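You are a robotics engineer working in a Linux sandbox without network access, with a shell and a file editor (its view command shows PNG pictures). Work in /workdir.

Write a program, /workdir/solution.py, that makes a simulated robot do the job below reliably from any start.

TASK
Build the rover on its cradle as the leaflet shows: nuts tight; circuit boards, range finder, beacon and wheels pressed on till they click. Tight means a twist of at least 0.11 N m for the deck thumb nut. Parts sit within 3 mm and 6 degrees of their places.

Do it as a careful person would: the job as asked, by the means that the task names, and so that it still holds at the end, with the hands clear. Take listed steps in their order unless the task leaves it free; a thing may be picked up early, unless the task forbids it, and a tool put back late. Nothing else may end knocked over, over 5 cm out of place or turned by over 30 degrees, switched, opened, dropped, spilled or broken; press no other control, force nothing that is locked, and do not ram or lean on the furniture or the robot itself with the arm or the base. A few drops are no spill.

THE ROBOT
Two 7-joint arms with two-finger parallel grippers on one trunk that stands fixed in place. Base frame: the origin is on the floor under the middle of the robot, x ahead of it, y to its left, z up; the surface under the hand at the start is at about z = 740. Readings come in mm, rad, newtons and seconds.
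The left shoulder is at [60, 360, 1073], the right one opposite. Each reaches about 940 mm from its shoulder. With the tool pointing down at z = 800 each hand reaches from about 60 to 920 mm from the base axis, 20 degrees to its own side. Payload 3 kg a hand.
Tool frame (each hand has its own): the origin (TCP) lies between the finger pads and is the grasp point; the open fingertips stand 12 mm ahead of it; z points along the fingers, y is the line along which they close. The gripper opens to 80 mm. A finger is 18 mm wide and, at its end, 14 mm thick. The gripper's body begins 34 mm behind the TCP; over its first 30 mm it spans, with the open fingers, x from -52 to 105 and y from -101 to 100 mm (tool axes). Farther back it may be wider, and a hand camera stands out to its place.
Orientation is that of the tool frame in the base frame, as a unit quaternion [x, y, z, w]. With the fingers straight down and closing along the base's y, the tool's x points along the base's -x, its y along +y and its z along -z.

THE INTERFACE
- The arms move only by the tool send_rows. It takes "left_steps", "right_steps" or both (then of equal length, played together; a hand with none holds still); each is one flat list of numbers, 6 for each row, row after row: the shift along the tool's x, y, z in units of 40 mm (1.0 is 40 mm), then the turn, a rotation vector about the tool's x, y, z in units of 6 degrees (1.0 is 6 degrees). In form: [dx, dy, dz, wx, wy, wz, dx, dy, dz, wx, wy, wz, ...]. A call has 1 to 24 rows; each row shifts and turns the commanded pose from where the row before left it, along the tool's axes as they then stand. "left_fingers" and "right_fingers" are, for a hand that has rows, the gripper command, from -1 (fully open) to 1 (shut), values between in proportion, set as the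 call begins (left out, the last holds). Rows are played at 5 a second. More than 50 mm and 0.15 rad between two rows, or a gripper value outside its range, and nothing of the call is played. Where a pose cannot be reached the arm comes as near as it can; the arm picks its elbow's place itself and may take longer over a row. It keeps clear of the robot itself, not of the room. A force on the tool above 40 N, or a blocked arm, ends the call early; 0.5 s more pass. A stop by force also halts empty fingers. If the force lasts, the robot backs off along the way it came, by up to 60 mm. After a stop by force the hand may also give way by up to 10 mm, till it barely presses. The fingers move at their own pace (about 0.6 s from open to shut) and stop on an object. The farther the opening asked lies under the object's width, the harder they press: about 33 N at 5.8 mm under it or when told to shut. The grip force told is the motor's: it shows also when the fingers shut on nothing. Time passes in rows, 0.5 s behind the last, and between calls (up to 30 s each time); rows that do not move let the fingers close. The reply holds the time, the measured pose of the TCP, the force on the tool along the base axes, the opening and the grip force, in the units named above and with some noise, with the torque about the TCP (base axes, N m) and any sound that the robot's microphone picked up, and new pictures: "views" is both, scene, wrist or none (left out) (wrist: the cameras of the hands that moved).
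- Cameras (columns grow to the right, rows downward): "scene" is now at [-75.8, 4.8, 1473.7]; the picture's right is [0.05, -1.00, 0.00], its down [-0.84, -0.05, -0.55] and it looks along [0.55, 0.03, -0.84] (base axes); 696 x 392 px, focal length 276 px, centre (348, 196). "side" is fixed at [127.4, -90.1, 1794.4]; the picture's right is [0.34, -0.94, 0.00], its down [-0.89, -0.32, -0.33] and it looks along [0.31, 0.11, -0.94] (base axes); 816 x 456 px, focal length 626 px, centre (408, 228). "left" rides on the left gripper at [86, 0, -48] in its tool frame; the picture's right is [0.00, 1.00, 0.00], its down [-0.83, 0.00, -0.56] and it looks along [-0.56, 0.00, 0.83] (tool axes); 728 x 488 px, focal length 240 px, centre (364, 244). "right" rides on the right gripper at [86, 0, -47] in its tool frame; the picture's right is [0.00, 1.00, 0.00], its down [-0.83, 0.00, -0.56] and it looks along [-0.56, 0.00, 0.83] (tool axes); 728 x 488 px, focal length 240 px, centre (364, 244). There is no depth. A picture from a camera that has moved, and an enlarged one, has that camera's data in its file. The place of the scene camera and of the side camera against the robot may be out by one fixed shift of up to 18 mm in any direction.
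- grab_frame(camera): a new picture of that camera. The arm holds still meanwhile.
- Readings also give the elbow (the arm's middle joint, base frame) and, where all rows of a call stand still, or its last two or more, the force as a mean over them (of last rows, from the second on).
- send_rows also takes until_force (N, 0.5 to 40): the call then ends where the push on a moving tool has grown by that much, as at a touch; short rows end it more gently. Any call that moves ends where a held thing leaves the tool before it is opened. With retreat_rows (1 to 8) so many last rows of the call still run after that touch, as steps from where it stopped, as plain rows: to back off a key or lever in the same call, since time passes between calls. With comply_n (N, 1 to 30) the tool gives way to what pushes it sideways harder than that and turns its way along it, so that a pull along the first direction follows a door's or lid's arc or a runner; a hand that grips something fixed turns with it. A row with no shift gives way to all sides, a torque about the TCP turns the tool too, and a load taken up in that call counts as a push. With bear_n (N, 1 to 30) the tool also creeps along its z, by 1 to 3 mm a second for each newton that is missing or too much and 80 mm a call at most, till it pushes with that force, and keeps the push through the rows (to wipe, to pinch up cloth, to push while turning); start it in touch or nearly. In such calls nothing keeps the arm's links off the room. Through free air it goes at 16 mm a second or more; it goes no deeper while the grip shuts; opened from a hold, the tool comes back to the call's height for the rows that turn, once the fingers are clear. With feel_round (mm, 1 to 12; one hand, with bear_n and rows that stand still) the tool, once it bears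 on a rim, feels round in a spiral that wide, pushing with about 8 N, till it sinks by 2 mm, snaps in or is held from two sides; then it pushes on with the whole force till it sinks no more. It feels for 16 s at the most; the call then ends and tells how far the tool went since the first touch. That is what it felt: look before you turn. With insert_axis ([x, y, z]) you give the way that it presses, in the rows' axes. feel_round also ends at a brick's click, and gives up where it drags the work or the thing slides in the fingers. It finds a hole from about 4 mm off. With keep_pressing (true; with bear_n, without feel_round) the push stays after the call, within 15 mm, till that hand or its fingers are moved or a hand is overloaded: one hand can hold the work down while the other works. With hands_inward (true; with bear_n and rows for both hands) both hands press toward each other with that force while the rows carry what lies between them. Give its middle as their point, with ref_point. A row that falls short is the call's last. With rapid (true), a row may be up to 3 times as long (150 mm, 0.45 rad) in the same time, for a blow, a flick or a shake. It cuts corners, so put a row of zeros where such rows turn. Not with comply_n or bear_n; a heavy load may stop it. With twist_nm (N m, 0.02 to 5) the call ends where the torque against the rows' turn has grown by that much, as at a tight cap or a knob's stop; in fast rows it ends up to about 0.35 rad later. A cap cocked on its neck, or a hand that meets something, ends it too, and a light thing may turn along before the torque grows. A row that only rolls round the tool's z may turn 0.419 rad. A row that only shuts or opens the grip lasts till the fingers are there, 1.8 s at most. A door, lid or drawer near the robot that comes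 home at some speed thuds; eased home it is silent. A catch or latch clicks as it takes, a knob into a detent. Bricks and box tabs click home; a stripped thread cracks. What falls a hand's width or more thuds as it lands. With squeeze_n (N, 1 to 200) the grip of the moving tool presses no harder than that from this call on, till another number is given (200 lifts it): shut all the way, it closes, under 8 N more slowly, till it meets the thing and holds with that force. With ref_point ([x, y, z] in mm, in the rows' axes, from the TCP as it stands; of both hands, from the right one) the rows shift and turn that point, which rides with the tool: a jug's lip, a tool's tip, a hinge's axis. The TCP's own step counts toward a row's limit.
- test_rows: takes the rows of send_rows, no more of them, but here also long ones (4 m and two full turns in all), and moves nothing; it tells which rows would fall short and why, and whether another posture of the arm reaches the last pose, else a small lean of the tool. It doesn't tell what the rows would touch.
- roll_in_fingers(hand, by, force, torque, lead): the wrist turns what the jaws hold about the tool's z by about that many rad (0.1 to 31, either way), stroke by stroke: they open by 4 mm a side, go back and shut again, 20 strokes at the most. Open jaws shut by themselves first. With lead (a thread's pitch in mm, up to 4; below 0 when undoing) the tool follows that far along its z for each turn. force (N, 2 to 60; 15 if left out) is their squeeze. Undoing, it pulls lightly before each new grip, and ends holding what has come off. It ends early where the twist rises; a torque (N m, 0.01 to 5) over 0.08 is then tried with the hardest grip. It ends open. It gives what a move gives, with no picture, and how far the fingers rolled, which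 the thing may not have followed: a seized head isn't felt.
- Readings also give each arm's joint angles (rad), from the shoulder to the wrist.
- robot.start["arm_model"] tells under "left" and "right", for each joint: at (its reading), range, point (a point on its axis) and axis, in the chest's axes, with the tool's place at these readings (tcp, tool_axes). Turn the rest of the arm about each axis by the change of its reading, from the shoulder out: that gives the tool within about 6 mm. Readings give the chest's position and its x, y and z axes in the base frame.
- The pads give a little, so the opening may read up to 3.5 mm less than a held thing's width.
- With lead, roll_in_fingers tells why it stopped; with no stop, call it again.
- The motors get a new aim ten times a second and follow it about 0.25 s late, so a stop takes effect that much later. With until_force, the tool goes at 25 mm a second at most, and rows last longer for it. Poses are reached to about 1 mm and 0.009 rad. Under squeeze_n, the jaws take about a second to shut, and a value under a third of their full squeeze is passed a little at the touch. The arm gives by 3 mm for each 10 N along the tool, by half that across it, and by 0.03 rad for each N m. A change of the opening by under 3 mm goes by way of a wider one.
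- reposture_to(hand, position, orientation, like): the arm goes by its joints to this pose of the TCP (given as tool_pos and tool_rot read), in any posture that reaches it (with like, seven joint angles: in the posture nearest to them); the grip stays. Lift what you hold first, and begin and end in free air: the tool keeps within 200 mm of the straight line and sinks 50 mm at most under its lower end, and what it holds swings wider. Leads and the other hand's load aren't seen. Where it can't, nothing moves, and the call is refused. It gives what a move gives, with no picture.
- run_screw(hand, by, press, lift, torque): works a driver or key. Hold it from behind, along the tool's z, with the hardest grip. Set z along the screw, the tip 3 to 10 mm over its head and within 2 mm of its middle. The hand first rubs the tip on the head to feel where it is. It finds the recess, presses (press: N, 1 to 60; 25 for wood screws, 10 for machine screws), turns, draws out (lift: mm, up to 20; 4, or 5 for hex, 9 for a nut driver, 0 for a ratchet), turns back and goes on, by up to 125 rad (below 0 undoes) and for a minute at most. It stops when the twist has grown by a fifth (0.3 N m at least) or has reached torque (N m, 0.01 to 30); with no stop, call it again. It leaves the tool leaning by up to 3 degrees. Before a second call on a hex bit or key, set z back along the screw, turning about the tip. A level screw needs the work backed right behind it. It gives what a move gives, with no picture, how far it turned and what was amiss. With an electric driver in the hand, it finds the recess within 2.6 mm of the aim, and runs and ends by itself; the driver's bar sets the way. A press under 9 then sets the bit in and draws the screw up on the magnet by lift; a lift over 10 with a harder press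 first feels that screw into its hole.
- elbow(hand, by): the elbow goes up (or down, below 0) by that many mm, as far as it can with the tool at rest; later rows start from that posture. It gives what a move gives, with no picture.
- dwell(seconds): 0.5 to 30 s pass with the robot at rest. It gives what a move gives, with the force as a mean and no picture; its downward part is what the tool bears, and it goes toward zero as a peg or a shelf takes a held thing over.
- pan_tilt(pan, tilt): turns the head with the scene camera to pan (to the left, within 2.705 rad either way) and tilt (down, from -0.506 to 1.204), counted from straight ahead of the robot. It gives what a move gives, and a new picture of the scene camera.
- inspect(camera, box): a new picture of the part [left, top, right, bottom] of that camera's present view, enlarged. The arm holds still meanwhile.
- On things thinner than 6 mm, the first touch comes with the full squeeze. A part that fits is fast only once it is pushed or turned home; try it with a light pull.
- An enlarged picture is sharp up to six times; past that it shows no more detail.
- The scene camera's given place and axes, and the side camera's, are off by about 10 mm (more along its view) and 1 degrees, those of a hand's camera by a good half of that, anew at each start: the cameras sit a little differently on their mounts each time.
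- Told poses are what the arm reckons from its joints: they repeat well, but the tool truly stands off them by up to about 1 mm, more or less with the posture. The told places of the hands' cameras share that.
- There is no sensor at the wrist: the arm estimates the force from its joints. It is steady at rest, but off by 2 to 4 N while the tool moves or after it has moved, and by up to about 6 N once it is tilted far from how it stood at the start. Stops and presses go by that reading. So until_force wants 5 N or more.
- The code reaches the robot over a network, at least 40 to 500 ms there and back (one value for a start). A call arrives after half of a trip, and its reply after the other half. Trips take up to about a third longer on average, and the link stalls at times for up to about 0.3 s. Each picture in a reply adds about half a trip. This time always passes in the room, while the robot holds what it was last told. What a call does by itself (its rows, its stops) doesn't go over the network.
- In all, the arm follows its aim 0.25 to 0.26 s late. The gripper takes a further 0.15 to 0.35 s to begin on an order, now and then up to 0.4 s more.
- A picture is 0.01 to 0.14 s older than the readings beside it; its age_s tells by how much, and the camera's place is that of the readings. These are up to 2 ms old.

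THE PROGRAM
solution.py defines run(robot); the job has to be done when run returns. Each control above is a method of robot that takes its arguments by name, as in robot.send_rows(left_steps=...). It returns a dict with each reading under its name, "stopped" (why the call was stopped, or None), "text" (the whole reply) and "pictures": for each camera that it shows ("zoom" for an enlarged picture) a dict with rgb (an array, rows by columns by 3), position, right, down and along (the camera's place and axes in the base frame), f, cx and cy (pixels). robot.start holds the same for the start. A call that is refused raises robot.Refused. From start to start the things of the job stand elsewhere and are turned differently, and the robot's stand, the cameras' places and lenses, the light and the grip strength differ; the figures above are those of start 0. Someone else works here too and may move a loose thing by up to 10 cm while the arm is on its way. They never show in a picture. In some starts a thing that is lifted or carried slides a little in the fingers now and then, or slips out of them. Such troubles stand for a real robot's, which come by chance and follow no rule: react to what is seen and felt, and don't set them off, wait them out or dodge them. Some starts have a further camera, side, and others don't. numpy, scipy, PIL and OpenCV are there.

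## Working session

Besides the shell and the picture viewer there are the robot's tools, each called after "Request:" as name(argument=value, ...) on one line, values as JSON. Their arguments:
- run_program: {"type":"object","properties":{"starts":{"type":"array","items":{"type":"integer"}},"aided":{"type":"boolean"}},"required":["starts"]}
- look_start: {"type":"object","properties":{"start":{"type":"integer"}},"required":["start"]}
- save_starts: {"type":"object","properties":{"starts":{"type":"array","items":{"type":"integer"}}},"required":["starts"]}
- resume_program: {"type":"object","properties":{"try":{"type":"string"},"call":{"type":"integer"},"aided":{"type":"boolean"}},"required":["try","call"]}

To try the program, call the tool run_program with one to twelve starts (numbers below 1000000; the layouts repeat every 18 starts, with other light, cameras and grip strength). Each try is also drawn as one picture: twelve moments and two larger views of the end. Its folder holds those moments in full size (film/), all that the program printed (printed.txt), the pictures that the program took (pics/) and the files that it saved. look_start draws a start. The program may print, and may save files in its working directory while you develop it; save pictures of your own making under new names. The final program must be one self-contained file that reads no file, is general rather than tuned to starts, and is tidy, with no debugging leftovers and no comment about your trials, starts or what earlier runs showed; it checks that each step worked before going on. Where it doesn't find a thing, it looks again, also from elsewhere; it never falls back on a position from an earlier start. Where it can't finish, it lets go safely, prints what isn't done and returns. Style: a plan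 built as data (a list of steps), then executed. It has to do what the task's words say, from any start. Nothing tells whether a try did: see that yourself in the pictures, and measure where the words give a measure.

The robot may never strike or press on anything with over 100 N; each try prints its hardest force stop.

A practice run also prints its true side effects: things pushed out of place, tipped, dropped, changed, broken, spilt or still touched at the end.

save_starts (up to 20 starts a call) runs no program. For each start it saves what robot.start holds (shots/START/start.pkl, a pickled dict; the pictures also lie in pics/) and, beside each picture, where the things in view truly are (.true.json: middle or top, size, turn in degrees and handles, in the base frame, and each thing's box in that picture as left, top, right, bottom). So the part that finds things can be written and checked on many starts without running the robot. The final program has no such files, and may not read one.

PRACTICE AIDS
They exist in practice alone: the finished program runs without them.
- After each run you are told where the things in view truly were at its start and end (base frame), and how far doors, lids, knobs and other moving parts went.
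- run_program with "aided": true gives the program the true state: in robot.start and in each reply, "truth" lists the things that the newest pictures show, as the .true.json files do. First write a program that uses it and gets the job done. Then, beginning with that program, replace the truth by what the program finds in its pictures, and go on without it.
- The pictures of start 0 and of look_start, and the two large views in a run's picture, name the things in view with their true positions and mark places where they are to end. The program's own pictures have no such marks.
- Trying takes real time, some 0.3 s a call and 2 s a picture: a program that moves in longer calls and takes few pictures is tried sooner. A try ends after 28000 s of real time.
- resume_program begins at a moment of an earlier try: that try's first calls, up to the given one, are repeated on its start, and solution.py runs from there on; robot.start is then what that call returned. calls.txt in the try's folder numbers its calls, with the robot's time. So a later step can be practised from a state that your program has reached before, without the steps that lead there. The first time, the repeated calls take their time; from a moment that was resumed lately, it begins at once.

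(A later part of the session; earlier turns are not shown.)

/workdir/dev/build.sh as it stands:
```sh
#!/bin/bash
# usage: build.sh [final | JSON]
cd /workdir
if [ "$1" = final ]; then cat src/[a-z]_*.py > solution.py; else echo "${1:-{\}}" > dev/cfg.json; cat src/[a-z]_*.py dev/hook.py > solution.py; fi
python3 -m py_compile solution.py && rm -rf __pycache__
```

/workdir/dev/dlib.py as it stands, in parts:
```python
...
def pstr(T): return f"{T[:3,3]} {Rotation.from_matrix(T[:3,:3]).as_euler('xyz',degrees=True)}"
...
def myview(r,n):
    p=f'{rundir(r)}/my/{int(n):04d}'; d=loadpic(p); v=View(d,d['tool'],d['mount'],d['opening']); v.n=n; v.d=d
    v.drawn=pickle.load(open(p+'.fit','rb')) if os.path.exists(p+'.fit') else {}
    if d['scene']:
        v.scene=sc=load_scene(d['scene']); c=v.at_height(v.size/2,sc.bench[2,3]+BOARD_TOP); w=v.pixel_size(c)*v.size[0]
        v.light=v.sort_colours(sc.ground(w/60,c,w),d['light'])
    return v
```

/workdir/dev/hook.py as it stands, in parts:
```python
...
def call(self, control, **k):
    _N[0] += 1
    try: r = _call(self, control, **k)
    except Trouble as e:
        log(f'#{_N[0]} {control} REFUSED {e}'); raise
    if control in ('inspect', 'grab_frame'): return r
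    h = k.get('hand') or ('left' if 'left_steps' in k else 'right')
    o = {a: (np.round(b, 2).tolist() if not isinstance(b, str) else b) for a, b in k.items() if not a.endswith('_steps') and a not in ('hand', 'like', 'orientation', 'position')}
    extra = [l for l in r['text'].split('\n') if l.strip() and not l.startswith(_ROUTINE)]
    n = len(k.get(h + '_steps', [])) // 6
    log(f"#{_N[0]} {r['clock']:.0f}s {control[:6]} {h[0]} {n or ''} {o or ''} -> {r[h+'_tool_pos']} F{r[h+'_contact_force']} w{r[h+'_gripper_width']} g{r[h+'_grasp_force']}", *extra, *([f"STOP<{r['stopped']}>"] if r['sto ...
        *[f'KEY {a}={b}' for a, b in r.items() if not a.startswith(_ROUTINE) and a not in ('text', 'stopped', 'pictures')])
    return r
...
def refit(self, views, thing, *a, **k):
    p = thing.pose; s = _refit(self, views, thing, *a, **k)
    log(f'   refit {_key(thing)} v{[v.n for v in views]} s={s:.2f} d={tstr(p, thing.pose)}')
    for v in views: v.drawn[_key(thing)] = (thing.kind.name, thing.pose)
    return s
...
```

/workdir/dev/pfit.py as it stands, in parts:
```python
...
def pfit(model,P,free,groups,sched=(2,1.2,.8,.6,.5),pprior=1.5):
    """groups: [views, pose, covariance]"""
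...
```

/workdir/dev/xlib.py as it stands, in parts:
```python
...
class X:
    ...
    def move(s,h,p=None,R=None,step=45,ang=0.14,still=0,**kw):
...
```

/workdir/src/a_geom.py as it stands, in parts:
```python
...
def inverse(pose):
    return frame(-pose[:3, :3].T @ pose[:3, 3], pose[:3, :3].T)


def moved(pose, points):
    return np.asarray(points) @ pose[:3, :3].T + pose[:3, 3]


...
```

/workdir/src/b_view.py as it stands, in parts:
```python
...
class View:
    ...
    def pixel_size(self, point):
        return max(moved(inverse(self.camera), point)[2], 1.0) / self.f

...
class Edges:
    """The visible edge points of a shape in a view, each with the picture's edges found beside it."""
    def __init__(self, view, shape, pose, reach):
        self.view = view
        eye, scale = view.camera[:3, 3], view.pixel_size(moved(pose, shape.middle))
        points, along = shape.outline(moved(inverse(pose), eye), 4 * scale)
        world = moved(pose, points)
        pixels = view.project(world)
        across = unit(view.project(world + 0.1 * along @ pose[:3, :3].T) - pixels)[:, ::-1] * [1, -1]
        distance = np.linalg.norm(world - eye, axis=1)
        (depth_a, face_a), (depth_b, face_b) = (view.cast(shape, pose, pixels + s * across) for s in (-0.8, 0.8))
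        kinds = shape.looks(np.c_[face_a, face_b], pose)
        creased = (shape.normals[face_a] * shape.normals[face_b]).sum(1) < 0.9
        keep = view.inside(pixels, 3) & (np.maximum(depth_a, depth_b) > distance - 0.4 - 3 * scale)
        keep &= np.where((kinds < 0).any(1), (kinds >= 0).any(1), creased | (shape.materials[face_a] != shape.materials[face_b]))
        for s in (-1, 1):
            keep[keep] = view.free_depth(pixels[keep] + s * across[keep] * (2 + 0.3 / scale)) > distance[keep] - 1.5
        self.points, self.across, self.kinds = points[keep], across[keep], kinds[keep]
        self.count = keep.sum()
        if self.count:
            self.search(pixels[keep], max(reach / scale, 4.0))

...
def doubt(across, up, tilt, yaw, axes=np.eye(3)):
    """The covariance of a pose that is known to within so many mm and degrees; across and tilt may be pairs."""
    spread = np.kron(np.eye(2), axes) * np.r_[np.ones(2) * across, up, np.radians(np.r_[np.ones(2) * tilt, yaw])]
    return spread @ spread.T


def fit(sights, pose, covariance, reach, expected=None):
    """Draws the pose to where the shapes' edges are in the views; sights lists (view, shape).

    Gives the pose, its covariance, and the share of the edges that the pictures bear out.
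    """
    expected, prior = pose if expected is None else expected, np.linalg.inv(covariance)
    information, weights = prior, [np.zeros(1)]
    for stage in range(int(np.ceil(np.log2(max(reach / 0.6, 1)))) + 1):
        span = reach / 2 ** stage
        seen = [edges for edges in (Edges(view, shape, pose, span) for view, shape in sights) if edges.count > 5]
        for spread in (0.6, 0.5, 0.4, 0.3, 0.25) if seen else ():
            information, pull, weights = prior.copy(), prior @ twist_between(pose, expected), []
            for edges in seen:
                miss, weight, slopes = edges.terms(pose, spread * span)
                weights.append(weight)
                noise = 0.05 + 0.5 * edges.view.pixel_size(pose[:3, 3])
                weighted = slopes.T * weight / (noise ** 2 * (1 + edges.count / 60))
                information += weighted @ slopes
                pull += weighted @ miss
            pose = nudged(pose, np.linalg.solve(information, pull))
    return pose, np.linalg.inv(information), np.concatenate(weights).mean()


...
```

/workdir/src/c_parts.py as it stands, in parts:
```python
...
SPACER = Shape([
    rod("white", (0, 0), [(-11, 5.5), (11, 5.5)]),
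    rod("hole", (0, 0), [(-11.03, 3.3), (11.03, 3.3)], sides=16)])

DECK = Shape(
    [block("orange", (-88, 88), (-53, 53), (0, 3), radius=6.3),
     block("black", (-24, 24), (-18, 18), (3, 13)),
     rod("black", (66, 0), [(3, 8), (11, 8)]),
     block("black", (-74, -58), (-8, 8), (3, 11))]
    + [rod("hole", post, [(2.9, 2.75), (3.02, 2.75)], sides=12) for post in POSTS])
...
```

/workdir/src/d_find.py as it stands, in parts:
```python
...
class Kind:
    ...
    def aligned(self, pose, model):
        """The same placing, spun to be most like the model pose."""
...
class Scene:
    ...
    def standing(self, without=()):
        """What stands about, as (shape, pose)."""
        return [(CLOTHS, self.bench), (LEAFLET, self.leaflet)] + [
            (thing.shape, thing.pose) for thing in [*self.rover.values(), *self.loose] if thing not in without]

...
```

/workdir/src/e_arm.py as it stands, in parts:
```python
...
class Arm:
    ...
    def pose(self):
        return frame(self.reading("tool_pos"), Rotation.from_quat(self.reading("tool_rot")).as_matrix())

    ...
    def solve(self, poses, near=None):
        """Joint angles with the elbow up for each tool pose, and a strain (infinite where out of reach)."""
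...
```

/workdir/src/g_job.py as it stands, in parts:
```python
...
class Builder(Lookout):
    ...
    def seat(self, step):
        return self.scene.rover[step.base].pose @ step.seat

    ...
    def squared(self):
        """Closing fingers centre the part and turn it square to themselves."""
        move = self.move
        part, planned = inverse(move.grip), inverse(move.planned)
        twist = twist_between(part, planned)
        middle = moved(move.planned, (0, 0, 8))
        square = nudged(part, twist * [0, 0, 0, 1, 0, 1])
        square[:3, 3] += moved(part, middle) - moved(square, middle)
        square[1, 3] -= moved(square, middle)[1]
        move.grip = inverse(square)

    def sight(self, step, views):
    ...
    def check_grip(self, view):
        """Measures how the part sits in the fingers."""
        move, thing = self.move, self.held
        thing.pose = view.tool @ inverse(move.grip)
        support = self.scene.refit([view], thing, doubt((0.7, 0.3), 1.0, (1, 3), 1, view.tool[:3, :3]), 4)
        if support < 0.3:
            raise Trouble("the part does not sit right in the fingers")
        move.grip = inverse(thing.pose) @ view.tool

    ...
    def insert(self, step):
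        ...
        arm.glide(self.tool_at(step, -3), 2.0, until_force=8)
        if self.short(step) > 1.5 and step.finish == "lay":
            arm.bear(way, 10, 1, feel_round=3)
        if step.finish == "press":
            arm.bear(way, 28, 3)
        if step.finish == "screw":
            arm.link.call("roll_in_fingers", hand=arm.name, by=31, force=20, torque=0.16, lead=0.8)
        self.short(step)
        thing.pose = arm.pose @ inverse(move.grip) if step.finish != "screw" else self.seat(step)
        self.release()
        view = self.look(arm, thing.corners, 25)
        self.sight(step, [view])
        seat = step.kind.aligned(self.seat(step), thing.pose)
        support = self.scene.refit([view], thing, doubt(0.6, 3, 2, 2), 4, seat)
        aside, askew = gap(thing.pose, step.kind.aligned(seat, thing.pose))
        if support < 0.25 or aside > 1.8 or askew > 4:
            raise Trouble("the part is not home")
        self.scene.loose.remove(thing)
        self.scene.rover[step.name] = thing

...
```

View /workdir/v/t.png

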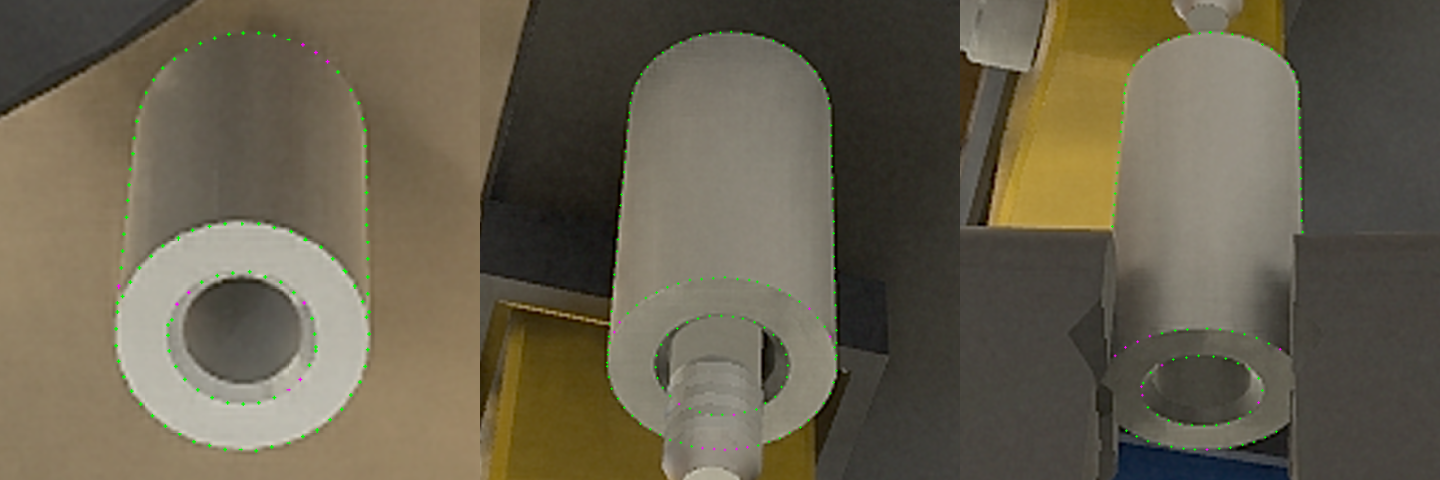

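```bash
cd /workdir; python3 - <<'EOF'
p='src/c_parts.py'; s=open(p).read()
s=s.replace('[(-11, 5.5), (11, 5.5)]','[(-11, 6), (11, 6)]').replace('[(-11.03, 3.3), (11.03, 3.3)]','[(-11.03, 3.5), (11.03, 3.5)]')
open(p,'w').write(s)
p='src/b_view.py'; s=open(p).read()
s=s.replace('''        self.view = view
        eye, scale = view.camera[:3, 3], view.pixel_size(moved(pose, shape.middle))
''','''        self.view = view
        eye, scale = view.camera[:3, 3], view.pixel_size(moved(pose, shape.middle))
        ray = pose[:3, 3] - eye
        self.bias = doubt(0.1, 0.1, 0.1, 0.1)
        self.bias[:3, :3] += np.outer(ray, ray) * (0.15 / shape.radius) ** 2
''')
s=s.replace('''                weighted = slopes.T * weight / (noise ** 2 * (1 + edges.count / 60))
''','''                weighted = slopes.T * weight / (noise ** 2 * (1 + edges.count / 60))
                weighted = np.linalg.solve(np.eye(6) + weighted @ slopes @ edges.bias, weighted)
''')
open(p,'w').write(s)
p='src/g_job.py'; s=open(p).read()
s=s.replace('''        thing.pose = view.tool @ inverse(move.grip)
        support = self.scene.refit([view], thing, doubt((0.7, 0.3), 1.0, (1, 3), 1, view.tool[:3, :3]), 4)
''','''        thing.pose = view.tool @ inverse(move.grip)
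        support = self.scene.refit([view], thing, doubt((0.7, 0.3), 1.0, (1, 3), 1, view.tool[:3, :3]), 4, view.tool @ inverse(move.taken))
''')
s=s.replace("        move.grip = inverse(square)\n","        move.grip = move.taken = inverse(square)\n")
s=s.replace('''        thing.pose = arm.pose @ inverse(move.grip) if step.finish != "screw" else self.seat(step)
''','''        thing.pose = step.kind.aligned(self.seat(step), arm.pose @ inverse(move.grip))
''')
s=s.replace("if support < 0.25 or aside > 1.8 or askew > 4:","if support < 0.25 or aside > 2.8 or askew > 6:")
open(p,'w').write(s)
p='dev/hook.py'; s=open(p).read()
s=s.replace('''    extra = [l for l in r['text'].split('\\n') if l.strip() and not l.startswith(_ROUTINE)]''','''    extra = [l[:150] for l in r['text'].split('\\n') if l.strip() and not l.startswith(_ROUTINE) and not l.startswith('stopped')]''')
s=s.replace('''*([f"STOP<{r['stopped']}>"] if r['stopped'] else []),''','''*([f"STOP<{r['stopped'].split('; the commanded')[0].replace('stopped in ','')[:170]}>"] if r['stopped'] else []),''')
s=s.replace('''f'KEY {a}={b}' for a, b in r.items() if not a.startswith(_ROUTINE)''','''f'KEY {a}' for a, b in r.items() if not a.startswith(_ROUTINE + ('stopped', 'the '))''')
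s=s.replace("F{r[h+'_contact_force']} w","F{r[h+'_contact_force']} T{r[h+'_wrist_torque']} w")
open(p,'w').write(s)
EOF
dev/build.sh '{"try":"010_start9","call":91}'; sed -n 88,96p runs/010_start9/calls.txt | cut -c1-150
```

```text
88 115.4 s send_rows
89 117.0 s send_rows
90 118.1 s send_rows
91 118.2 s inspect
92 122.2 s reposture_to
93 125.0 s reposture_to
94 126.3 s send_rows
95 126.4 s inspect
96 129.0 s send_rows
```

Request:
resume_program(try="010_start9", call=91)

```text
start 9: the program ran to its end; ended at 346 s after 132 calls; force stops 0; side effects: none; picture: runs/011_start9/film.png
truly, at the start (base frame, mm): gear motor middle [531.0, 106.0, 759.0], turned 86.0 degrees; gear motor middle [532.0, -205.0, 759.0], turned 94.0 degrees; battery pack middle [619.0, -285.0, 757.0], turned 127.0 degrees; deck spacer middle [692.0, 87.0, 759.0], turned -97.0 degrees; deck spacer middle [621.0, 65.0, 759.0], turned -162.0 degrees; deck spacer middle [578.0, 323.0, 751.0], turned -10.0 degrees; deck spacer middle [421.0, 74.0, 759.0], turned -105.0 degrees; rover deck middle [590.0, 212.0, 764.0], turned -90.0 degrees; deck thumb nut middle [447.0, -87.0, 754.0], turned -49.0 degrees; deck thumb nut middle [495.0, -360.0, 754.0], turned -158.0 degrees; deck thumb nut middle [750.0, -297.0, 746.0], turned -116.0 degrees; deck thumb nut middle [428.0, -164.0, 754.0], turned 91.0 degrees; rover controller middle [425.0, -421.0, 754.0], turned 28.0 degrees; motor shield middle [387.0, -280.0, 757.0], turned -59.0 degrees; range finder middle [572.0, 46.0, 769.0], turned -95.0 degrees; rover beacon middle [471.0, 92.0, 765.0], turned 96.0 degrees
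truly, at the end (base frame, mm): gear motor middle [610.0, -4.0, 787.0], turned 59.0 degrees; gear motor middle [610.0, -97.0, 787.0], turned 120.0 degrees; battery pack middle [543.0, -49.0, 785.0], turned -91.0 degrees; deck spacer middle [655.0, -91.0, 787.0], turned -112.0 degrees; deck spacer middle [656.0, -11.0, 787.0], turned 149.0 degrees; deck spacer middle [503.0, -89.0, 787.0], turned -56.0 degrees; deck spacer middle [504.0, -9.0, 787.0], turned -107.0 degrees; rover deck middle [580.0, -50.0, 805.0], turned -91.0 degrees; deck thumb nut middle [656.0, -11.0, 810.0], turned 17.0 degrees; deck thumb nut middle [495.0, -360.0, 754.0], turned -158.0 degrees; deck thumb nut middle [750.0, -297.0, 746.0], turned -116.0 degrees; deck thumb nut middle [428.0, -164.0, 754.0], turned 91.0 degrees; rover controller middle [425.0, -421.0, 754.0], turned 28.0 degrees; motor shield middle [386.0, -280.0, 757.0], turned -59.0 degrees; range finder middle [572.0, 46.0, 769.0], turned -95.0 degrees; rover beacon middle [471.0, 92.0, 765.0], turned 96.0 degrees
EXC Trouble('the rover is not as expected') call 223
```

```bash
cd /workdir; grep -v "miss\|repost" runs/011_start9/log.txt | cut -c1-250 | sed -n '1,200p'
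```

```text
=== rear left spacer after call 91 real 171s cpu 1s
   plan left spacer direct=True w=11 take [620.21  64.91 776.35] [180.    0.   53.2] leave [655.72 -10.44 802.81] [-179.8    0.3   15.1] q=[ 0.56  0.82  0.    1.55  0.    0.78 -2.32] 0.9s
#94 126s send_r l 1 {'left_fingers': -1.0} -> [620.4, 65.3, 886.5] F[0.9, -0.7, 0.7] T[0.01, 0.19, -0.11] w80.0 g0.0
   spot spacer v[95] | 0.52 [621.34  65.61 759.29] [ 0.4 -0.4  3.4]
   plan left spacer direct=True w=11 take [621.34  65.61 776.29] [180.    0.   63.4] leave [655.72 -10.44 802.81] [-179.8    0.3   15.1] q=[ 0.56  0.82  0.    1.55  0.    0.78 -2.32] 0.8s
#96 129s send_r l 3 {'left_fingers': 0.12} -> [621.3, 65.7, 816.1] F[0.5, -0.5, -0.5] T[0.1, 0.11, 0.08] w35.5 g0.2
   refit spacer v[95, 97] s=0.69 d=[0.02 0.02 0.07] [ 0.4 -0.3 -2.4]
#98 130s send_r l 1 {'left_fingers': 0.55} -> [621.1, 65.7, 798.1] F[-0.6, -0.1, 1.2] T[-0.02, 0.12, 0.03] w18.4 g0.1
#99 132s send_r l 1 {'until_force': 8} -> [621.4, 65.3, 776.7] F[-0.2, 0.1, 0.3] T[-0.1, 0.08, 0.13] w18.4 g0.0
#100 133s send_r l 1 {'left_fingers': 1.0} -> [621.4, 65.2, 776.8] F[0.0, -0.3, 1.0] T[0.03, 0.21, 0.07] w10.4 g22.0
#101 134s send_r l 3  -> [621.5, 65.8, 836.8] F[0.7, -0.3, 0.2] T[0.03, 0.11, -0.09] w10.4 g22.0
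#103 137s send_r l 1  -> [655.9, -10.3, 874.4] F[-0.2, 0.0, 2.2] T[-0.13, 0.07, 0.14] w10.4 g21.7
   refit spacer v[104] s=0.56 d=[ 0.57  0.11 -1.4 ] [ 0.3 -0.4  0.1]
   rover v[104] s=0.58 d=[ 0.2   0.13 -0.09] [ 0.  -0.2 -0.1] at [579.81 -50.35 775.08] [ 0.1  0.1 -0. ]
   refit chassis v[104] s=0.65 d=[-0.02  0.01  0.05] [-0.1 -0.  -0.1]
#105 138s send_r l 2  -> [654.5, -10.7, 843.6] F[0.0, 0.1, -0.9] T[-0.1, 0.16, 0.05] w10.4 g22.0
   refit spacer v[106] s=0.60 d=[0.05 0.03 0.04] [ 0.   0.1 -0. ]
   rover v[104, 106] s=0.58 d=[ 0.03 -0.02 -0.19] [-0.  -0.1  0.1] at [579.81 -50.36 774.95] [ 0.1 -0.1 -0. ]
   refit chassis v[104, 106] s=0.63 d=[-0.07  0.03  0.13] [-0.1  0.1 -0.1]
#107 139s send_r l 1  -> [654.7, -10.6, 839.7] F[0.3, -0.4, -0.4] T[-0.08, 0.18, -0.03] w10.4 g21.9
#108 140s send_r l 1  -> [655.6, -10.7, 836.7] F[0.7, 0.2, -0.2] T[-0.11, 0.18, 0.12] w10.4 g22.2
#109 144s send_r l 18 {'until_force': 8} -> [655.8, -10.6, 806.4] F[-0.6, 0.3, 5.9] T[0.1, 0.25, 0.15] w10.4 g21.4
   short 1.51 off [ 0.87 -0.03 -0.  ] [ 0.1 -0.2  0.3]
#110 151s send_r l 5 {'bear_n': 10, 'insert_axis': [-0.01, -0.01, 1.0], 'feel_round': 3} -> [654.8, -8.9, 806.0] F[1.1, -0.7, 0.9] T[-0.02, 0.06, 0.13] w10.4 g22.3 the left tool went since the first touch: [-1.0, 1.6, -0.1] STOP<row 5 (left hand): it
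   short 1.12 off [-0.13  1.67 -0.01] [-0.5 -0.7  0. ]
#111 152s send_r l 1 {'left_fingers': 0.6} -> [654.7, -8.9, 805.9] F[0.9, -0.6, -0.1] T[-0.02, 0.11, 0.12] w16.3 g0.1
#112 153s send_r l 2  -> [654.1, -8.2, 850.2] F[-1.0, -0.3, 0.4] T[0.13, -0.02, -0.03] w16.3 g0.0
   rover v[113] s=0.50 d=[-1.04  0.92  0.1 ] [-0.1  0.1  0.1] at [578.71 -49.41 775.18] [-0.1  0.1  0. ]
   refit chassis v[113] s=0.51 d=[-0.02 -0.   -0.04] [-0.1  0.   0. ]
   refit spacer v[113] s=0.72 d=[-0.98  1.26  0.76] [ 0.1 -0.2 -0. ]
   SEATED [0.15 0.13 0.99] [ 0.3 -0.3  0. ]
=== rear right spacer after call 113 real 241s cpu 4s
   plan right spacer direct=True w=11 take [689.9   88.18 773.74] [-180.     0.  -170.8] leave [654.76 -89.26 797.15] [-179.8   -0.1 -179.9] q=[ 0.43  0.71 -0.    1.78 -0.    0.65  0.43] 0.6s
#116 162s send_r r 1 {'right_fingers': -1.0} -> [689.8, 88.0, 883.5] F[-1.7, 1.7, -0.3] T[-0.21, -0.28, -0.06] w79.6 g0.0
   spot spacer v[117] | 0.49 [689.97  86.8  761.25] [-0.  -0.1 -0.2]
   plan right spacer direct=True w=11 take [689.97  86.8  772.25] [-180.     0.   179.8] leave [654.76 -89.26 797.15] [-179.8   -0.   165.1] q=[ 0.43  0.71 -0.    1.78 -0.    0.65  0.69] 0.4s
#118 164s send_r r 3 {'right_fingers': 0.12} -> [690.1, 86.7, 812.4] F[-2.8, -0.3, -1.3] T[0.12, -0.34, -0.06] w35.1 g0.2
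   refit spacer v[117, 119] s=0.53 d=[ 1.16  0.21 -2.55] [-0.2 -0.  -0. ]
#120 166s send_r r 1 {'right_fingers': 0.55} -> [691.4, 87.1, 792.4] F[-3.8, 0.6, 0.1] T[-0.09, -0.4, -0.1] w18.1 g0.1
#121 167s send_r r 1 {'until_force': 8} -> [690.9, 87.2, 769.8] F[-1.7, 2.9, -0.8] T[-0.31, -0.14, 0.03] w18.1 g0.0
#122 169s send_r r 1 {'right_fingers': 1.0} -> [690.8, 87.1, 769.8] F[-2.3, 2.4, -0.9] T[-0.28, -0.19, 0.02] w11.0 g22.6
#123 170s send_r r 3  -> [690.7, 87.0, 829.8] F[-3.5, 1.0, -1.8] T[0.07, -0.42, 0.05] w11.0 g22.0
#125 172s send_r r 1  -> [654.7, -89.9, 867.1] F[-2.7, 0.6, 0.1] T[0.04, -0.43, 0.05] w11.0 g21.9
   refit spacer v[126] s=0.43 d=[-0.01 -0.07  0.18] [ 0.1  0.4 -0. ]
   rover v[126] s=0.50 d=[ 1.01 -0.28 -0.45] [-0.  -0.1  0.3] at [579.7  -49.69 774.69] [-0.3 -0.   0.3]
   refit chassis v[126] s=0.52 d=[-0.43 -0.09  0.06] [0.1 0.1 0. ]
#127 174s send_r r 2  -> [655.5, -87.9, 834.2] F[-3.6, 1.9, 0.2] T[-0.21, -0.45, -0.05] w11.0 g22.3
   refit spacer v[128] s=0.46 d=[0.   0.04 0.03] [-0.4  0.  -0. ]
   rover v[126, 128] s=0.48 d=[-0.24  0.31  0.95] [ 0.1  0.4 -0.1] at [579.03 -49.47 775.7 ] [0.  0.5 0.2]
   refit chassis v[126, 128] s=0.50 d=[-0.36  0.01  0.13] [ 0.1  0.  -0.1]
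#129 175s send_r r 1  -> [654.6, -90.0, 831.1] F[-3.9, -0.2, -0.4] T[0.03, -0.48, -0.08] w11.0 g21.5
#130 176s send_r r 1  -> [654.3, -89.1, 829.1] F[-4.4, -0.7, 0.5] T[0.05, -0.64, -0.09] w11.0 g22.4
#131 180s send_r r 18 {'until_force': 8} -> [655.2, -88.9, 796.9] F[-3.5, -0.2, -1.3] T[0.11, -0.44, -0.05] w11.0 g22.2 STOP<row 18 (right hand): the force on the tool changed by as much as was asked>
   short 0.53 off [ 0.65  0.41 -0.01] [-0.2  0.1  0.2]
   short 0.53 off [ 0.65  0.41 -0.01] [-0.2  0.1  0.2]
#132 182s send_r r 1 {'right_fingers': 0.6} -> [655.2, -88.9, 796.9] F[-3.1, -0.5, -1.5] T[0.16, -0.44, -0.06] w16.0 g0.1
#133 183s send_r r 2  -> [654.7, -88.9, 841.5] F[-3.7, 1.2, -2.6] T[-0.1, -0.43, 0.02] w16.0 g0.0
   rover v[134] s=0.52 d=[ 0.11  0.38 -0.09] [ 0.1 -0.2 -0.1] at [578.77 -49.09 775.74] [ 0.2  0.4 -0. ]
   refit chassis v[134] s=0.59 d=[ 0.25 -0.15  0.08] [-0.1  0.2  0.1]
   refit spacer v[134] s=0.69 d=[0.16 0.62 1.39] [-0.  -0.3 -0.1]
   SEATED [-0.18  0.44  1.45] [-0.1 -0.3 -0. ]
=== front left spacer after call 134 real 285s cpu 6s
   plan right spacer direct=True w=11 take [421.21  74.68 770.47] [ 180.    0. -177.] leave [503.19  -9.42 798.71] [180.   -0.6 165.1] q=[0.67 0.51 0.   2.15 0.02 0.49 0.91] 0.5s
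#136 187s send_r r 1 {'right_fingers': -1.0} -> [421.2, 74.7, 880.5] F[-2.4, 0.7, 0.8] T[-0.03, -0.35, 0.15] w80.0 g0.1
   spot spacer v[137] | 0.50 [420.02  73.92 759.34] [-0.1  0.5  0.5]
   plan right spacer direct=True w=11 take [420.02  73.92 770.34] [-180.     0.  -179.5] leave [503.19  -9.42 798.71] [180.   -0.6 165.1] q=[0.67 0.51 0.   2.15 0.02 0.49 0.91] 0.5s
#138 189s send_r r 3 {'right_fingers': 0.12} -> [420.1, 74.1, 810.1] F[-2.5, 1.1, -0.3] T[0.01, -0.39, 0.01] w35.1 g0.0
   refit spacer v[137, 139] s=0.60 d=[ 0.09 -0.03 -0.33] [-0.1  0.6  2.5]
#140 190s send_r r 1 {'right_fingers': 0.55} -> [420.1, 73.5, 792.2] F[-2.9, 1.0, -2.9] T[0.03, -0.35, 0.05] w18.1 g0.1
#141 192s send_r r 1 {'until_force': 8} -> [420.5, 74.2, 770.3] F[-2.1, -1.4, -0.1] T[0.21, -0.28, 0.03] w18.1 g0.1
#142 193s send_r r 1 {'right_fingers': 1.0} -> [420.5, 74.2, 770.2] F[-2.2, -1.6, -0.5] T[0.22, -0.32, 0.05] w11.2 g21.6
#143 194s send_r r 3  -> [420.4, 73.8, 829.8] F[-2.9, -0.6, -1.8] T[0.13, -0.31, 0.02] w11.2 g21.9
#145 196s send_r r 1  -> [504.2, -9.4, 869.7] F[-3.5, 1.3, 0.5] T[-0.14, -0.51, 0.03] w10.8 g22.2
   refit spacer v[146] s=0.44 d=[-0.09  0.08  0.59] [ 0.4  0.7 -0. ]
   rover v[146] s=0.58 d=[-0.05 -0.11 -0.96] [ 0.  -0.2 -0. ] at [578.97 -49.35 774.86] [0.2 0.3 0.1]
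   refit chassis v[146] s=0.55 d=[ 0.06  0.04 -0.04] [ 0.1 -0.1  0.1]
#147 197s send_r r 2  -> [503.2, -10.3, 834.5] F[-2.1, 0.6, 1.7] T[-0.08, -0.28, 0.04] w10.8 g21.9
   refit spacer v[148] s=0.45 d=[-0.13 -0.04  0.06] [-0.  -0.2  0. ]
   rover v[146, 148] s=0.57 d=[ 0.04 -0.27 -0.07] [ 0.1 -0.  -0. ] at [579.08 -49.57 774.75] [0.3 0.2 0.2]
   refit chassis v[146, 148] s=0.54 d=[-0.   -0.03 -0.04] [-0.1 -0.1 -0.1]
#149 198s send_r r 1  -> [503.5, -10.1, 831.1] F[-1.8, 1.9, 1.0] T[-0.27, -0.37, -0.09] w10.8 g21.9
#150 199s send_r r 1  -> [504.3, -10.3, 828.8] F[-2.8, 1.6, -0.6] T[-0.16, -0.42, -0.19] w10.8 g22.3
#151 201s send_r r 18 {'until_force': 8} -> [504.0, -9.7, 827.0] F[-3.1, 2.0, -0.9] T[-0.17, -0.43, -0.14] w10.8 g21.8 STOP<row 4 (right hand): the force on the tool changed by as much as was asked>
   short 30.59 off [ 0.36  0.36 -0.  ] [0.1 0.2 0. ]
#152 204s send_r r 5 {'bear_n': 10, 'insert_axis': [0.01, -0.0, 1.0], 'feel_round': 3} -> [503.4, -9.9, 797.2] F[-3.2, 1.4, -0.5] T[-0.1, -0.36, -0.05] w10.8 g22.3 the right tool went since the first touch: [-0.6, -0.4, -29.6] STOP<row 5 (right hand)
   short 0.79 off [-0.17  0.02  0.  ] [ 0.3 -0.2  0. ]
#153 206s send_r r 1 {'right_fingers': 0.6} -> [503.4, -9.9, 797.1] F[-3.3, 1.8, -1.1] T[-0.13, -0.39, -0.03] w15.8 g0.0
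#154 207s send_r r 2  -> [503.1, -10.1, 842.1] F[-3.4, 0.9, -1.0] T[-0.06, -0.49, -0.01] w15.8 g0.0
   rover v[155] s=0.54 d=[-0.21  0.21 -0.26] [-0.1 -0.   0.1] at [578.86 -49.4  774.45] [0.1 0.1 0.2]
   refit chassis v[155] s=0.45 d=[-0.08 -0.11  0.02] [0. 0. 0.]
   refit spacer v[155] s=0.57 d=[-0.57  0.13  0.98] [-0.1  0.6  0.3]
   SEATED [-0.16  0.22  1.27] [0.  0.6 0. ]
=== front right spacer after call 155 real 332s cpu 8s
   plan left spacer direct=True w=11 take [577.97 322.2  762.35] [ 180.     0.  -157.7] leave [503.01 -89.9  796.57] [179.9  -0.2 165.3] q=[0.79 0.66 0.   1.88 0.   0.61 0.54] 0.4s
#158 214s send_r l 1 {'left_fingers': -1.0} -> [577.9, 322.1, 872.6] F[0.8, 0.0, 0.5] T[-0.23, 0.22, 0.0] w80.0 g0.1
   spot spacer v[159] | 0.54 [577.96 322.6  751.26] [-0.   0.2  0.6]
   plan left spacer direct=True w=11 take [577.96 322.6  762.26] [-180.     0.  -149.4] leave [503.01 -89.9  796.57] [179.9  -0.2 165.3] q=[0.79 0.66 0.   1.88 0.   0.61 0.54] 0.3s
#160 216s send_r l 3 {'left_fingers': 0.12} -> [577.7, 322.5, 802.1] F[-0.8, -1.1, 0.5] T[0.08, 0.07, 0.11] w34.6 g0.1
   refit spacer v[159, 161] s=0.65 d=[ 0.22  0.1  -0.71] [ 0.1  0.1 -1.2]
#162 217s send_r l 1 {'left_fingers': 0.55} -> [578.1, 322.6, 784.3] F[-0.2, -0.6, -0.6] T[0.05, -0.02, 0.01] w17.7 g0.1
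#163 219s send_r l 1 {'until_force': 8} -> [578.9, 322.9, 762.6] F[-1.1, 0.2, -0.1] T[-0.05, 0.02, -0.01] w17.7 g0.1
#164 220s send_r l 1 {'left_fingers': 1.0} -> [578.9, 322.9, 762.6] F[-1.4, -0.1, 0.1] T[-0.03, -0.07, -0.01] w10.6 g21.9
#165 221s send_r l 3  -> [577.8, 322.7, 821.9] F[0.2, 0.5, -0.7] T[-0.03, 0.04, -0.07] w10.6 g22.6
#167 224s send_r l 1  -> [504.0, -89.7, 869.0] F[-1.2, -0.5, 0.6] T[0.06, -0.02, 0.06] w10.6 g21.7
   refit spacer v[168] s=0.51 d=[-0.26  0.17 -0.17] [0.1 0.2 0. ]
   rover v[168] s=0.62 d=[ 0.93 -0.17  0.73] [-0.1 -0.1 -0.1] at [579.71 -49.67 775.2 ] [0.1 0.  0.2]
   refit chassis v[168] s=0.66 d=[-0.03  0.05  0.06] [-0. -0. -0.]
#169 225s send_r l 2  -> [504.5, -89.8, 835.3] F[1.1, -0.4, 0.6] T[0.07, 0.11, 0.08] w10.6 g21.8
   refit spacer v[170] s=0.52 d=[-0.01 -0.03 -0.01] [ 0.2 -0.1  0. ]
   rover v[168, 170] s=0.59 d=[-0.01  0.21 -0.17] [ 0.1 -0.   0.1] at [579.67 -49.42 775.09] [ 0.1 -0.   0.2]
   refit chassis v[168, 170] s=0.60 d=[-0.09  0.05  0.08] [-0.  0. -0.]
#171 226s send_r l 1  -> [504.3, -90.3, 832.0] F[0.4, 0.4, 1.2] T[-0.06, 0.15, 0.05] w10.6 g22.2
#172 227s send_r l 1  -> [504.3, -89.4, 829.3] F[0.9, -0.5, 1.1] T[0.08, 0.08, 0.11] w10.6 g22.1
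#173 232s send_r l 18 {'until_force': 8} -> [504.3, -89.5, 798.7] F[-0.7, 0.2, 1.0] T[0.07, 0.08, 0.09] w10.6 g21.6 STOP<row 18 (left hand): the force on the tool changed by as much as was asked>
   short 1.05 off [-0.35  0.43  0.  ] [ 0.4 -0.3 -0.1]
   short 1.05 off [-0.35  0.43  0.  ] [ 0.4 -0.3 -0.1]
#174 233s send_r l 1 {'left_fingers': 0.6} -> [504.3, -89.5, 798.6] F[-0.4, 0.4, 0.9] T[-0.1, 0.09, 0.09] w15.8 g0.0
#175 234s send_r l 2  -> [504.2, -89.3, 843.7] F[-0.2, 0.6, -0.6] T[0.04, 0.05, -0.06] w15.8 g0.0
   rover v[176] s=0.63 d=[-0.22  0.16 -0.06] [-0.1  0.1  0. ] at [579.36 -49.21 775.11] [0.1 0.  0.2]
   refit chassis v[176] s=0.56 d=[-0.    0.06  0.12] [ 0. -0. -0.]
   refit spacer v[176] s=0.73 d=[-0.22  0.33  1.06] [-0.1  0.2 -0. ]
   SEATED [0.01 0.07 0.92] [-0.   0.2  0. ]
=== deck after call 176 real 386s cpu 10s
   plan left deck direct=True w=48 take [589.69 212.12 772.68] [180.   0.  90.] leave [579.37 -49.2  813.83] [-180.    -0.1   90.2] q=[ 0.67  0.69 -0.    1.76 -0.    0.69 -0.9 ] 0.1s
#178 239s send_r l 1 {'left_fingers': -1.0} -> [579.3, -49.3, 884.1] F[-0.2, -0.3, 1.2] T[-0.05, 0.01, -0.01] w80.0 g0.1
   rover v[179] s=0.56 d=[-0.28 -0.09  0.16] [ 0.1 -0.2  0.1] at [579.07 -49.24 775.39] [ 0.1 -0.1  0.3]
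   refit chassis v[179] s=0.61 d=[ 0.18  0.05 -0.05] [-0.1  0.1 -0.1]
#181 241s send_r l 1 {'left_fingers': -1.0} -> [589.4, 212.1, 882.5] F[0.0, -1.3, -0.6] T[0.04, 0.13, 0.0] w80.0 g0.0
   spot deck v[182] | 0.58 [589.52 212.33 756.13] [ 0.  0. -0.]
   plan left deck direct=True w=48 take [589.52 212.33 772.73] [180.   0.  90.] leave [579.2  -49.24 813.94] [179.9  -0.1  90.2] q=[ 0.67  0.69 -0.    1.76 -0.    0.69 -0.9 ] 0.1s
#183 243s send_r l 3 {'left_fingers': -0.8} -> [590.1, 212.6, 813.0] F[-0.5, -0.2, 0.6] T[0.01, 0.12, 0.22] w72.0 g0.1
   refit deck v[182, 184] s=0.63 d=[0.1  0.21 0.18] [-0.  0.  0.]
#185 245s send_r l 1 {'left_fingers': -0.38} -> [589.1, 212.2, 794.9] F[-0.4, -1.8, 0.9] T[0.05, 0.04, 0.13] w54.9 g0.0
#186 246s send_r l 1 {'until_force': 8} -> [589.9, 212.1, 772.7] F[-0.1, -0.9, 0.6] T[0.06, 0.0, 0.18] w54.9 g0.1
#187 248s send_r l 1 {'left_fingers': 1.0} -> [589.7, 212.2, 772.6] F[0.5, -0.9, 0.7] T[0.12, 0.05, 0.13] w47.7 g22.5
#188 249s send_r l 3  -> [589.1, 213.0, 831.9] F[-0.5, -1.4, -0.9] T[0.04, 0.08, -0.11] w47.7 g22.1
#191 254s send_r l 1  -> [579.2, -50.7, 863.6] F[0.4, -0.1, -0.2] T[-0.05, 0.2, 0.05] w47.7 g22.3
   refit deck v[192] s=0.66 d=[ 0.03 -0.19  0.16] [-0.1 -0.1 -0. ]
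   rover v[192] s=0.57 d=[ 0.29 -0.29 -0.49] [-0.  -0.1 -0.2] at [579.54 -49.48 774.85] [ 0.1 -0.2  0. ]
   refit chassis v[192] s=0.58 d=[0.11 0.11 0.06] [-0.   0.   0.1]
#193 255s send_r l 2  -> [579.3, -49.7, 828.9] F[0.6, 0.5, -0.7] T[-0.17, 0.11, -0.06] w47.7 g21.7
   refit deck v[194] s=0.67 d=[-0.   -0.02 -0.01] [-0.  0. -0.]
   rover v[192, 194] s=0.57 d=[-0.21 -0.02  0.34] [-0.1  0.   0.1] at [579.43 -49.39 775.24] [-0.  -0.2  0.2]
   refit chassis v[192, 194] s=0.54 d=[0.07 0.04 0.01] [-0.1  0.1 -0. ]
#195 256s send_r l 1  -> [579.7, -49.5, 825.8] F[-0.7, 0.5, -0.5] T[-0.08, 0.09, 0.06] w47.7 g22.2
#196 257s send_r l 1  -> [579.4, -49.5, 823.3] F[-1.2, 0.3, -0.9] T[-0.02, -0.03, 0.02] w47.7 g22.4
#197 259s send_r l 7 {'until_force': 8} -> [579.6, -49.5, 814.1] F[-1.5, 0.3, 3.6] T[0.07, 0.22, 0.04] w47.7 g21.6
   short 0.70 off [ 0.16 -0.04  0.01] [-0.  -0.  -0.1]
   short 0.70 off [ 0.16 -0.04  0.01] [-0.  -0.  -0.1]
#198 261s send_r l 1 {'left_fingers': -0.32} -> [579.5, -49.5, 814.1] F[-0.2, -0.8, -0.3] T[0.07, 0.18, 0.1] w52.6 g0.1
#199 262s send_r l 2  -> [579.2, -48.9, 856.3] F[0.0, 1.0, 0.2] T[-0.1, 0.06, 0.02] w52.6 g0.0
   rover v[200] s=0.56 d=[-0.12  0.21  0.33] [0.  0.  0.1] at [579.38 -49.14 775.58] [-0.1 -0.1  0.3]
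   refit chassis v[200] s=0.56 d=[ 0.05 -0.01  0.04] [-0.  0.  0.]
   refit deck v[200] s=0.61 d=[0.17 0.15 0.63] [ 0.1  0.1 -0.2]
   SEATED [ 0.23 -0.04  0.28] [ 0.1  0.  -0.2]
=== rear left nut after call 200 real 431s cpu 13s
   plan right nut direct=True w=19 take [447.36 -86.68 763.2 ] [-180.     0.  -151.9] leave [655.57  -9.1  815.88] [ 180.     0.  -149.9] q=[ 0.53  0.77 -0.    1.61 -0.    0.76  0.01] 0.2s
#203 269s send_r r 1 {'right_fingers': -1.0} -> [447.5, -86.7, 873.5] F[-3.4, -0.1, -1.9] T[0.05, -0.43, 0.08] w80.0 g0.1
   spot nut v[204] | 0.46 [445.55 -87.7  748.2 ] [-1.3  3.2  8.2]
   plan right nut direct=True w=19 take [445.55 -87.7  766.2 ] [-180.     0.  -156.8] leave [655.57  -9.1  818.88] [ 180.     0.  -164.9] q=[ 0.53  0.76 -0.    1.62 -0.    0.77  0.27] 0.2s
#205 270s send_r r 3 {'right_fingers': -0.07} -> [445.8, -87.5, 806.0] F[-1.3, -2.3, -1.0] T[0.35, -0.19, 0.0] w42.9 g0.1
   refit nut v[204, 206] s=0.33 d=[ 0.85  0.29 -0.2 ] [ 0.4 -3.8  0.6]
#207 272s send_r r 1 {'right_fingers': 0.35} -> [446.3, -87.9, 787.8] F[-2.3, 0.8, -2.3] T[0.04, -0.26, 0.09] w26.0 g0.1
#208 273s send_r r 1 {'until_force': 8} -> [446.2, -87.6, 766.9] F[-3.9, -1.1, -1.2] T[0.08, -0.36, 0.07] w26.0 g0.1
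#209 274s send_r r 1 {'right_fingers': 1.0} -> [446.3, -87.7, 766.8] F[-3.8, -0.9, -1.2] T[0.07, -0.32, 0.03] w19.0 g22.2
#210 276s send_r r 3  -> [446.2, -87.1, 826.3] F[-1.2, 0.1, -2.4] T[0.01, -0.09, -0.05] w19.0 g22.2
#213 280s send_r r 1  -> [654.7, -9.6, 865.9] F[-1.5, 0.9, -1.0] T[-0.02, -0.24, 0.01] w19.0 g21.6
   refit nut v[214] s=0.59 d=[ 0.28  0.01 -0.57] [-0.8  1.9  0. ]
   rover v[214] s=0.71 d=[ 0.23 -0.3  -0.74] [-0.1 -0.2 -0.3] at [579.65 -49.45 774.87] [-0.1 -0.3  0. ]
   refit deck v[214] s=0.78 d=[-0.   -0.05 -0.  ] [-0.  0. -0.]
#215 281s send_r r 2  -> [655.3, -10.6, 832.6] F[-4.1, 1.4, -0.6] T[-0.09, -0.45, -0.08] w19.0 g22.0
   refit nut v[216] s=0.53 d=[-0.11  0.1   0.08] [ 0.4 -0.2 -0.1]
   rover v[214, 216] s=0.62 d=[-0.41  0.17  0.55] [-0.  -0.   0.1] at [579.25 -49.28 775.42] [-0.1 -0.3  0.1]
   refit deck v[214, 216] s=0.00 d=[0. 0. 0.] [-0. -0.  0.]
#217 282s send_r r 1  -> [653.6, -10.0, 828.7] F[-2.6, 0.0, -1.2] T[0.08, -0.09, 0.03] w19.0 g22.1
#218 283s send_r r 1  -> [653.3, -9.7, 827.5] F[-3.9, 0.4, -0.9] T[0.08, -0.27, -0.08] w19.0 g22.0
#219 284s send_r r 6 {'until_force': 8} -> [654.2, -9.5, 824.2] F[-3.6, 1.2, -0.3] T[-0.04, -0.36, -0.01] w19.0 g22.0 STOP<row 5 (right hand): the force on the tool changed by as much as was asked>
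   short 4.32 off [0.43 0.49 0.2 ] [ 0.2 -0.1  0.1]
#220 344s roll_i r  {'by': 31, 'force': 20, 'torque': 0.16, 'lead': 0.8} -> [655.8, -11.1, 823.6] F[-1.6, 1.3, -1.0] T[-0.11, -0.26, 0.09] w30.8 g0.2 fingers rolled: 17.628 strokes: 7 KEY fingers rolled KEY strokes
   short 3.69 off [ 2.03 -1.11  0.22] [   3.4    1.1 -110.8]
#221 345s send_r r 1 {'right_fingers': 0.4} -> [655.8, -11.1, 823.6] F[-1.5, 1.5, -1.0] T[-0.14, -0.24, 0.09] w23.8 g0.2
#222 346s send_r r 2  -> [654.0, -11.5, 868.0] F[-1.7, 0.9, -2.5] T[-0.05, -0.17, 0.07] w23.8 g0.1
   rover v[223] s=0.00 d=[0. 0. 0.] [ 0. -0.  0.] at [579.25 -49.28 775.42] [-0.1 -0.3  0.1]
   !! TROUBLE the rover is not as expected
Traceback (most recent call last):
  File "solution.py", line 1572, in run
    try: _run(robot)
         ~~~~^^^^^^^
  File "solution.py", line 1449, in run
    builder.fit_part(step)
    ~~~~~~~~~~~~~~~~^^^^^^
  File "solution.py", line 1552, in fit_part
    _fit_part(self, step)
    ~~~~~~~~~^^^^^^^^^^^^
  File "solution.py", line 1439, in fit_part
    return self.insert(step)
           ~~~~~~~~~~~^^^^^^
  File "solution.py", line 1410, in insert
    self.sight(step, [view])
    ~~~~~~~~~~^^^^^^^^^^^^^^
```

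```bash
cd /workdir; python3 dev/ov.py 011 206 214 216 223; tail -5 runs/011_start9/calls.txt; cat runs/011_start9/printed.txt | head; ls runs/011_start9 runs/011_start9/film
```

```text
219 284.4 s send_rows
220 343.6 s roll_in_fingers
221 344.6 s send_rows
222 345.7 s send_rows
223 345.8 s inspect
EXC Trouble('the rover is not as expected') call 223
runs/011_start9:
calls.txt
film
film.png
log.txt
my
pics
printed.txt
solution.py
state_113.pkl
state_134.pkl
state_155.pkl
state_176.pkl
state_200.pkl
state_91.pkl

runs/011_start9/film:
00_0s.png
01_17s.png
02_49s.png
03_69s.png
04_84s.png
05_103s.png
06_132s.png
07_161s.png
08_190s.png
09_224s.png
10_265s.png
11_346s.png
```

View /workdir/v/ov.png

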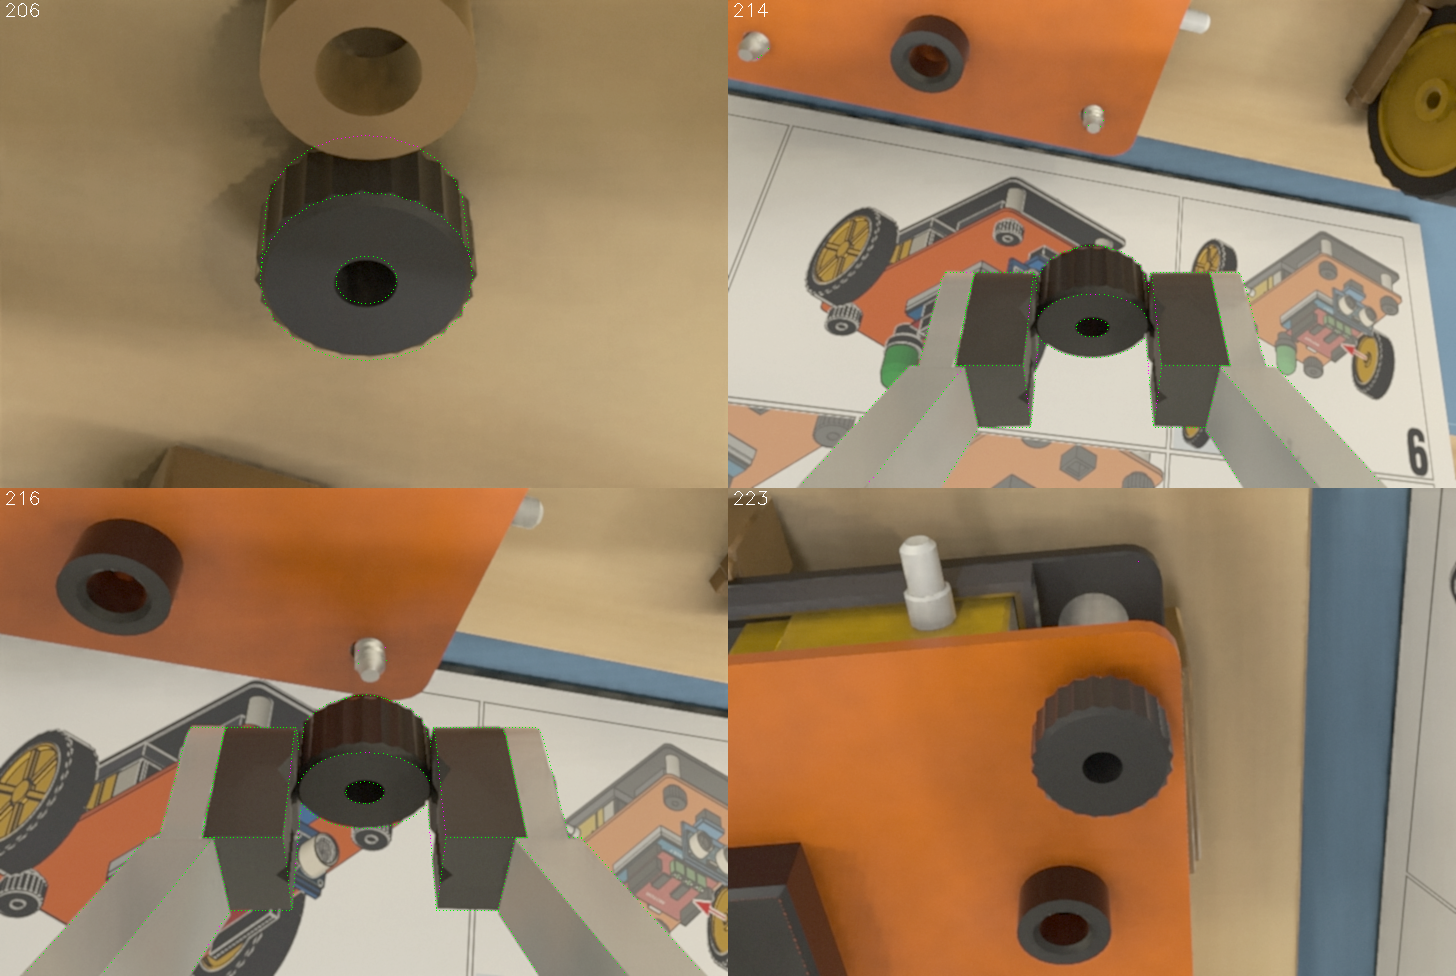

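```bash
cd /workdir; cat > dev/t.py <<'EOF'
exec(open('/workdir/dev/pfit.py').read())
for n in (214,216,223):
    v=myview('011',n); sc=v.scene; d=sc.rover['deck']
    print(n,pstr(d.pose),v.camera[:3,3])
    v.hiders=[]; print(' none',Edges(v,DECK,d.pose,1).count)
    for i,h in enumerate(v.hand+sc.standing([d])):
        v.hiders=[h]; c=Edges(v,DECK,d.pose,1).count; print(i,c,end='; ')
    print()
EOF
python3 dev/t.py
```

```text
214 [579.64 -49.17 797.87] [ 0.   -0.01  0.06] [574.09 -30.88 912.98]
 none 250
0 250; 1 250; 2 250; 3 250; 4 250; 5 250; 6 250; 7 250; 8 250; 9 250; 10 250; 11 250; 12 250; 13 250; 14 250; 15 250; 16 250; 17 250; 18 250; 19 250; 20 250; 21 250; 22 250; 
216 [579.78 -49.49 797.09] [-0.06 -0.22 -0.25] [573.3  -33.38 876.47]
 none 1
0 1; 1 1; 2 1; 3 1; 4 1; 5 1; 6 1; 7 1; 8 1; 9 1; 10 1; 11 1; 12 1; 13 1; 14 1; 15 1; 16 1; 17 1; 18 1; 19 1; 20 1; 21 1; 22 1; 
223 [579.36 -49.31 797.52] [-0.08 -0.26 -0.18] [660.94  70.97 916.13]
 none 17
0 17; 1 17; 2 17; 3 17; 4 17; 5 17; 6 17; 7 17; 8 17; 9 17; 10 17; 11 17; 12 17; 13 17; 14 17; 15 17; 16 17; 17 17; 18 17; 19 17; 20 17; 21 17; 22 17; 
```

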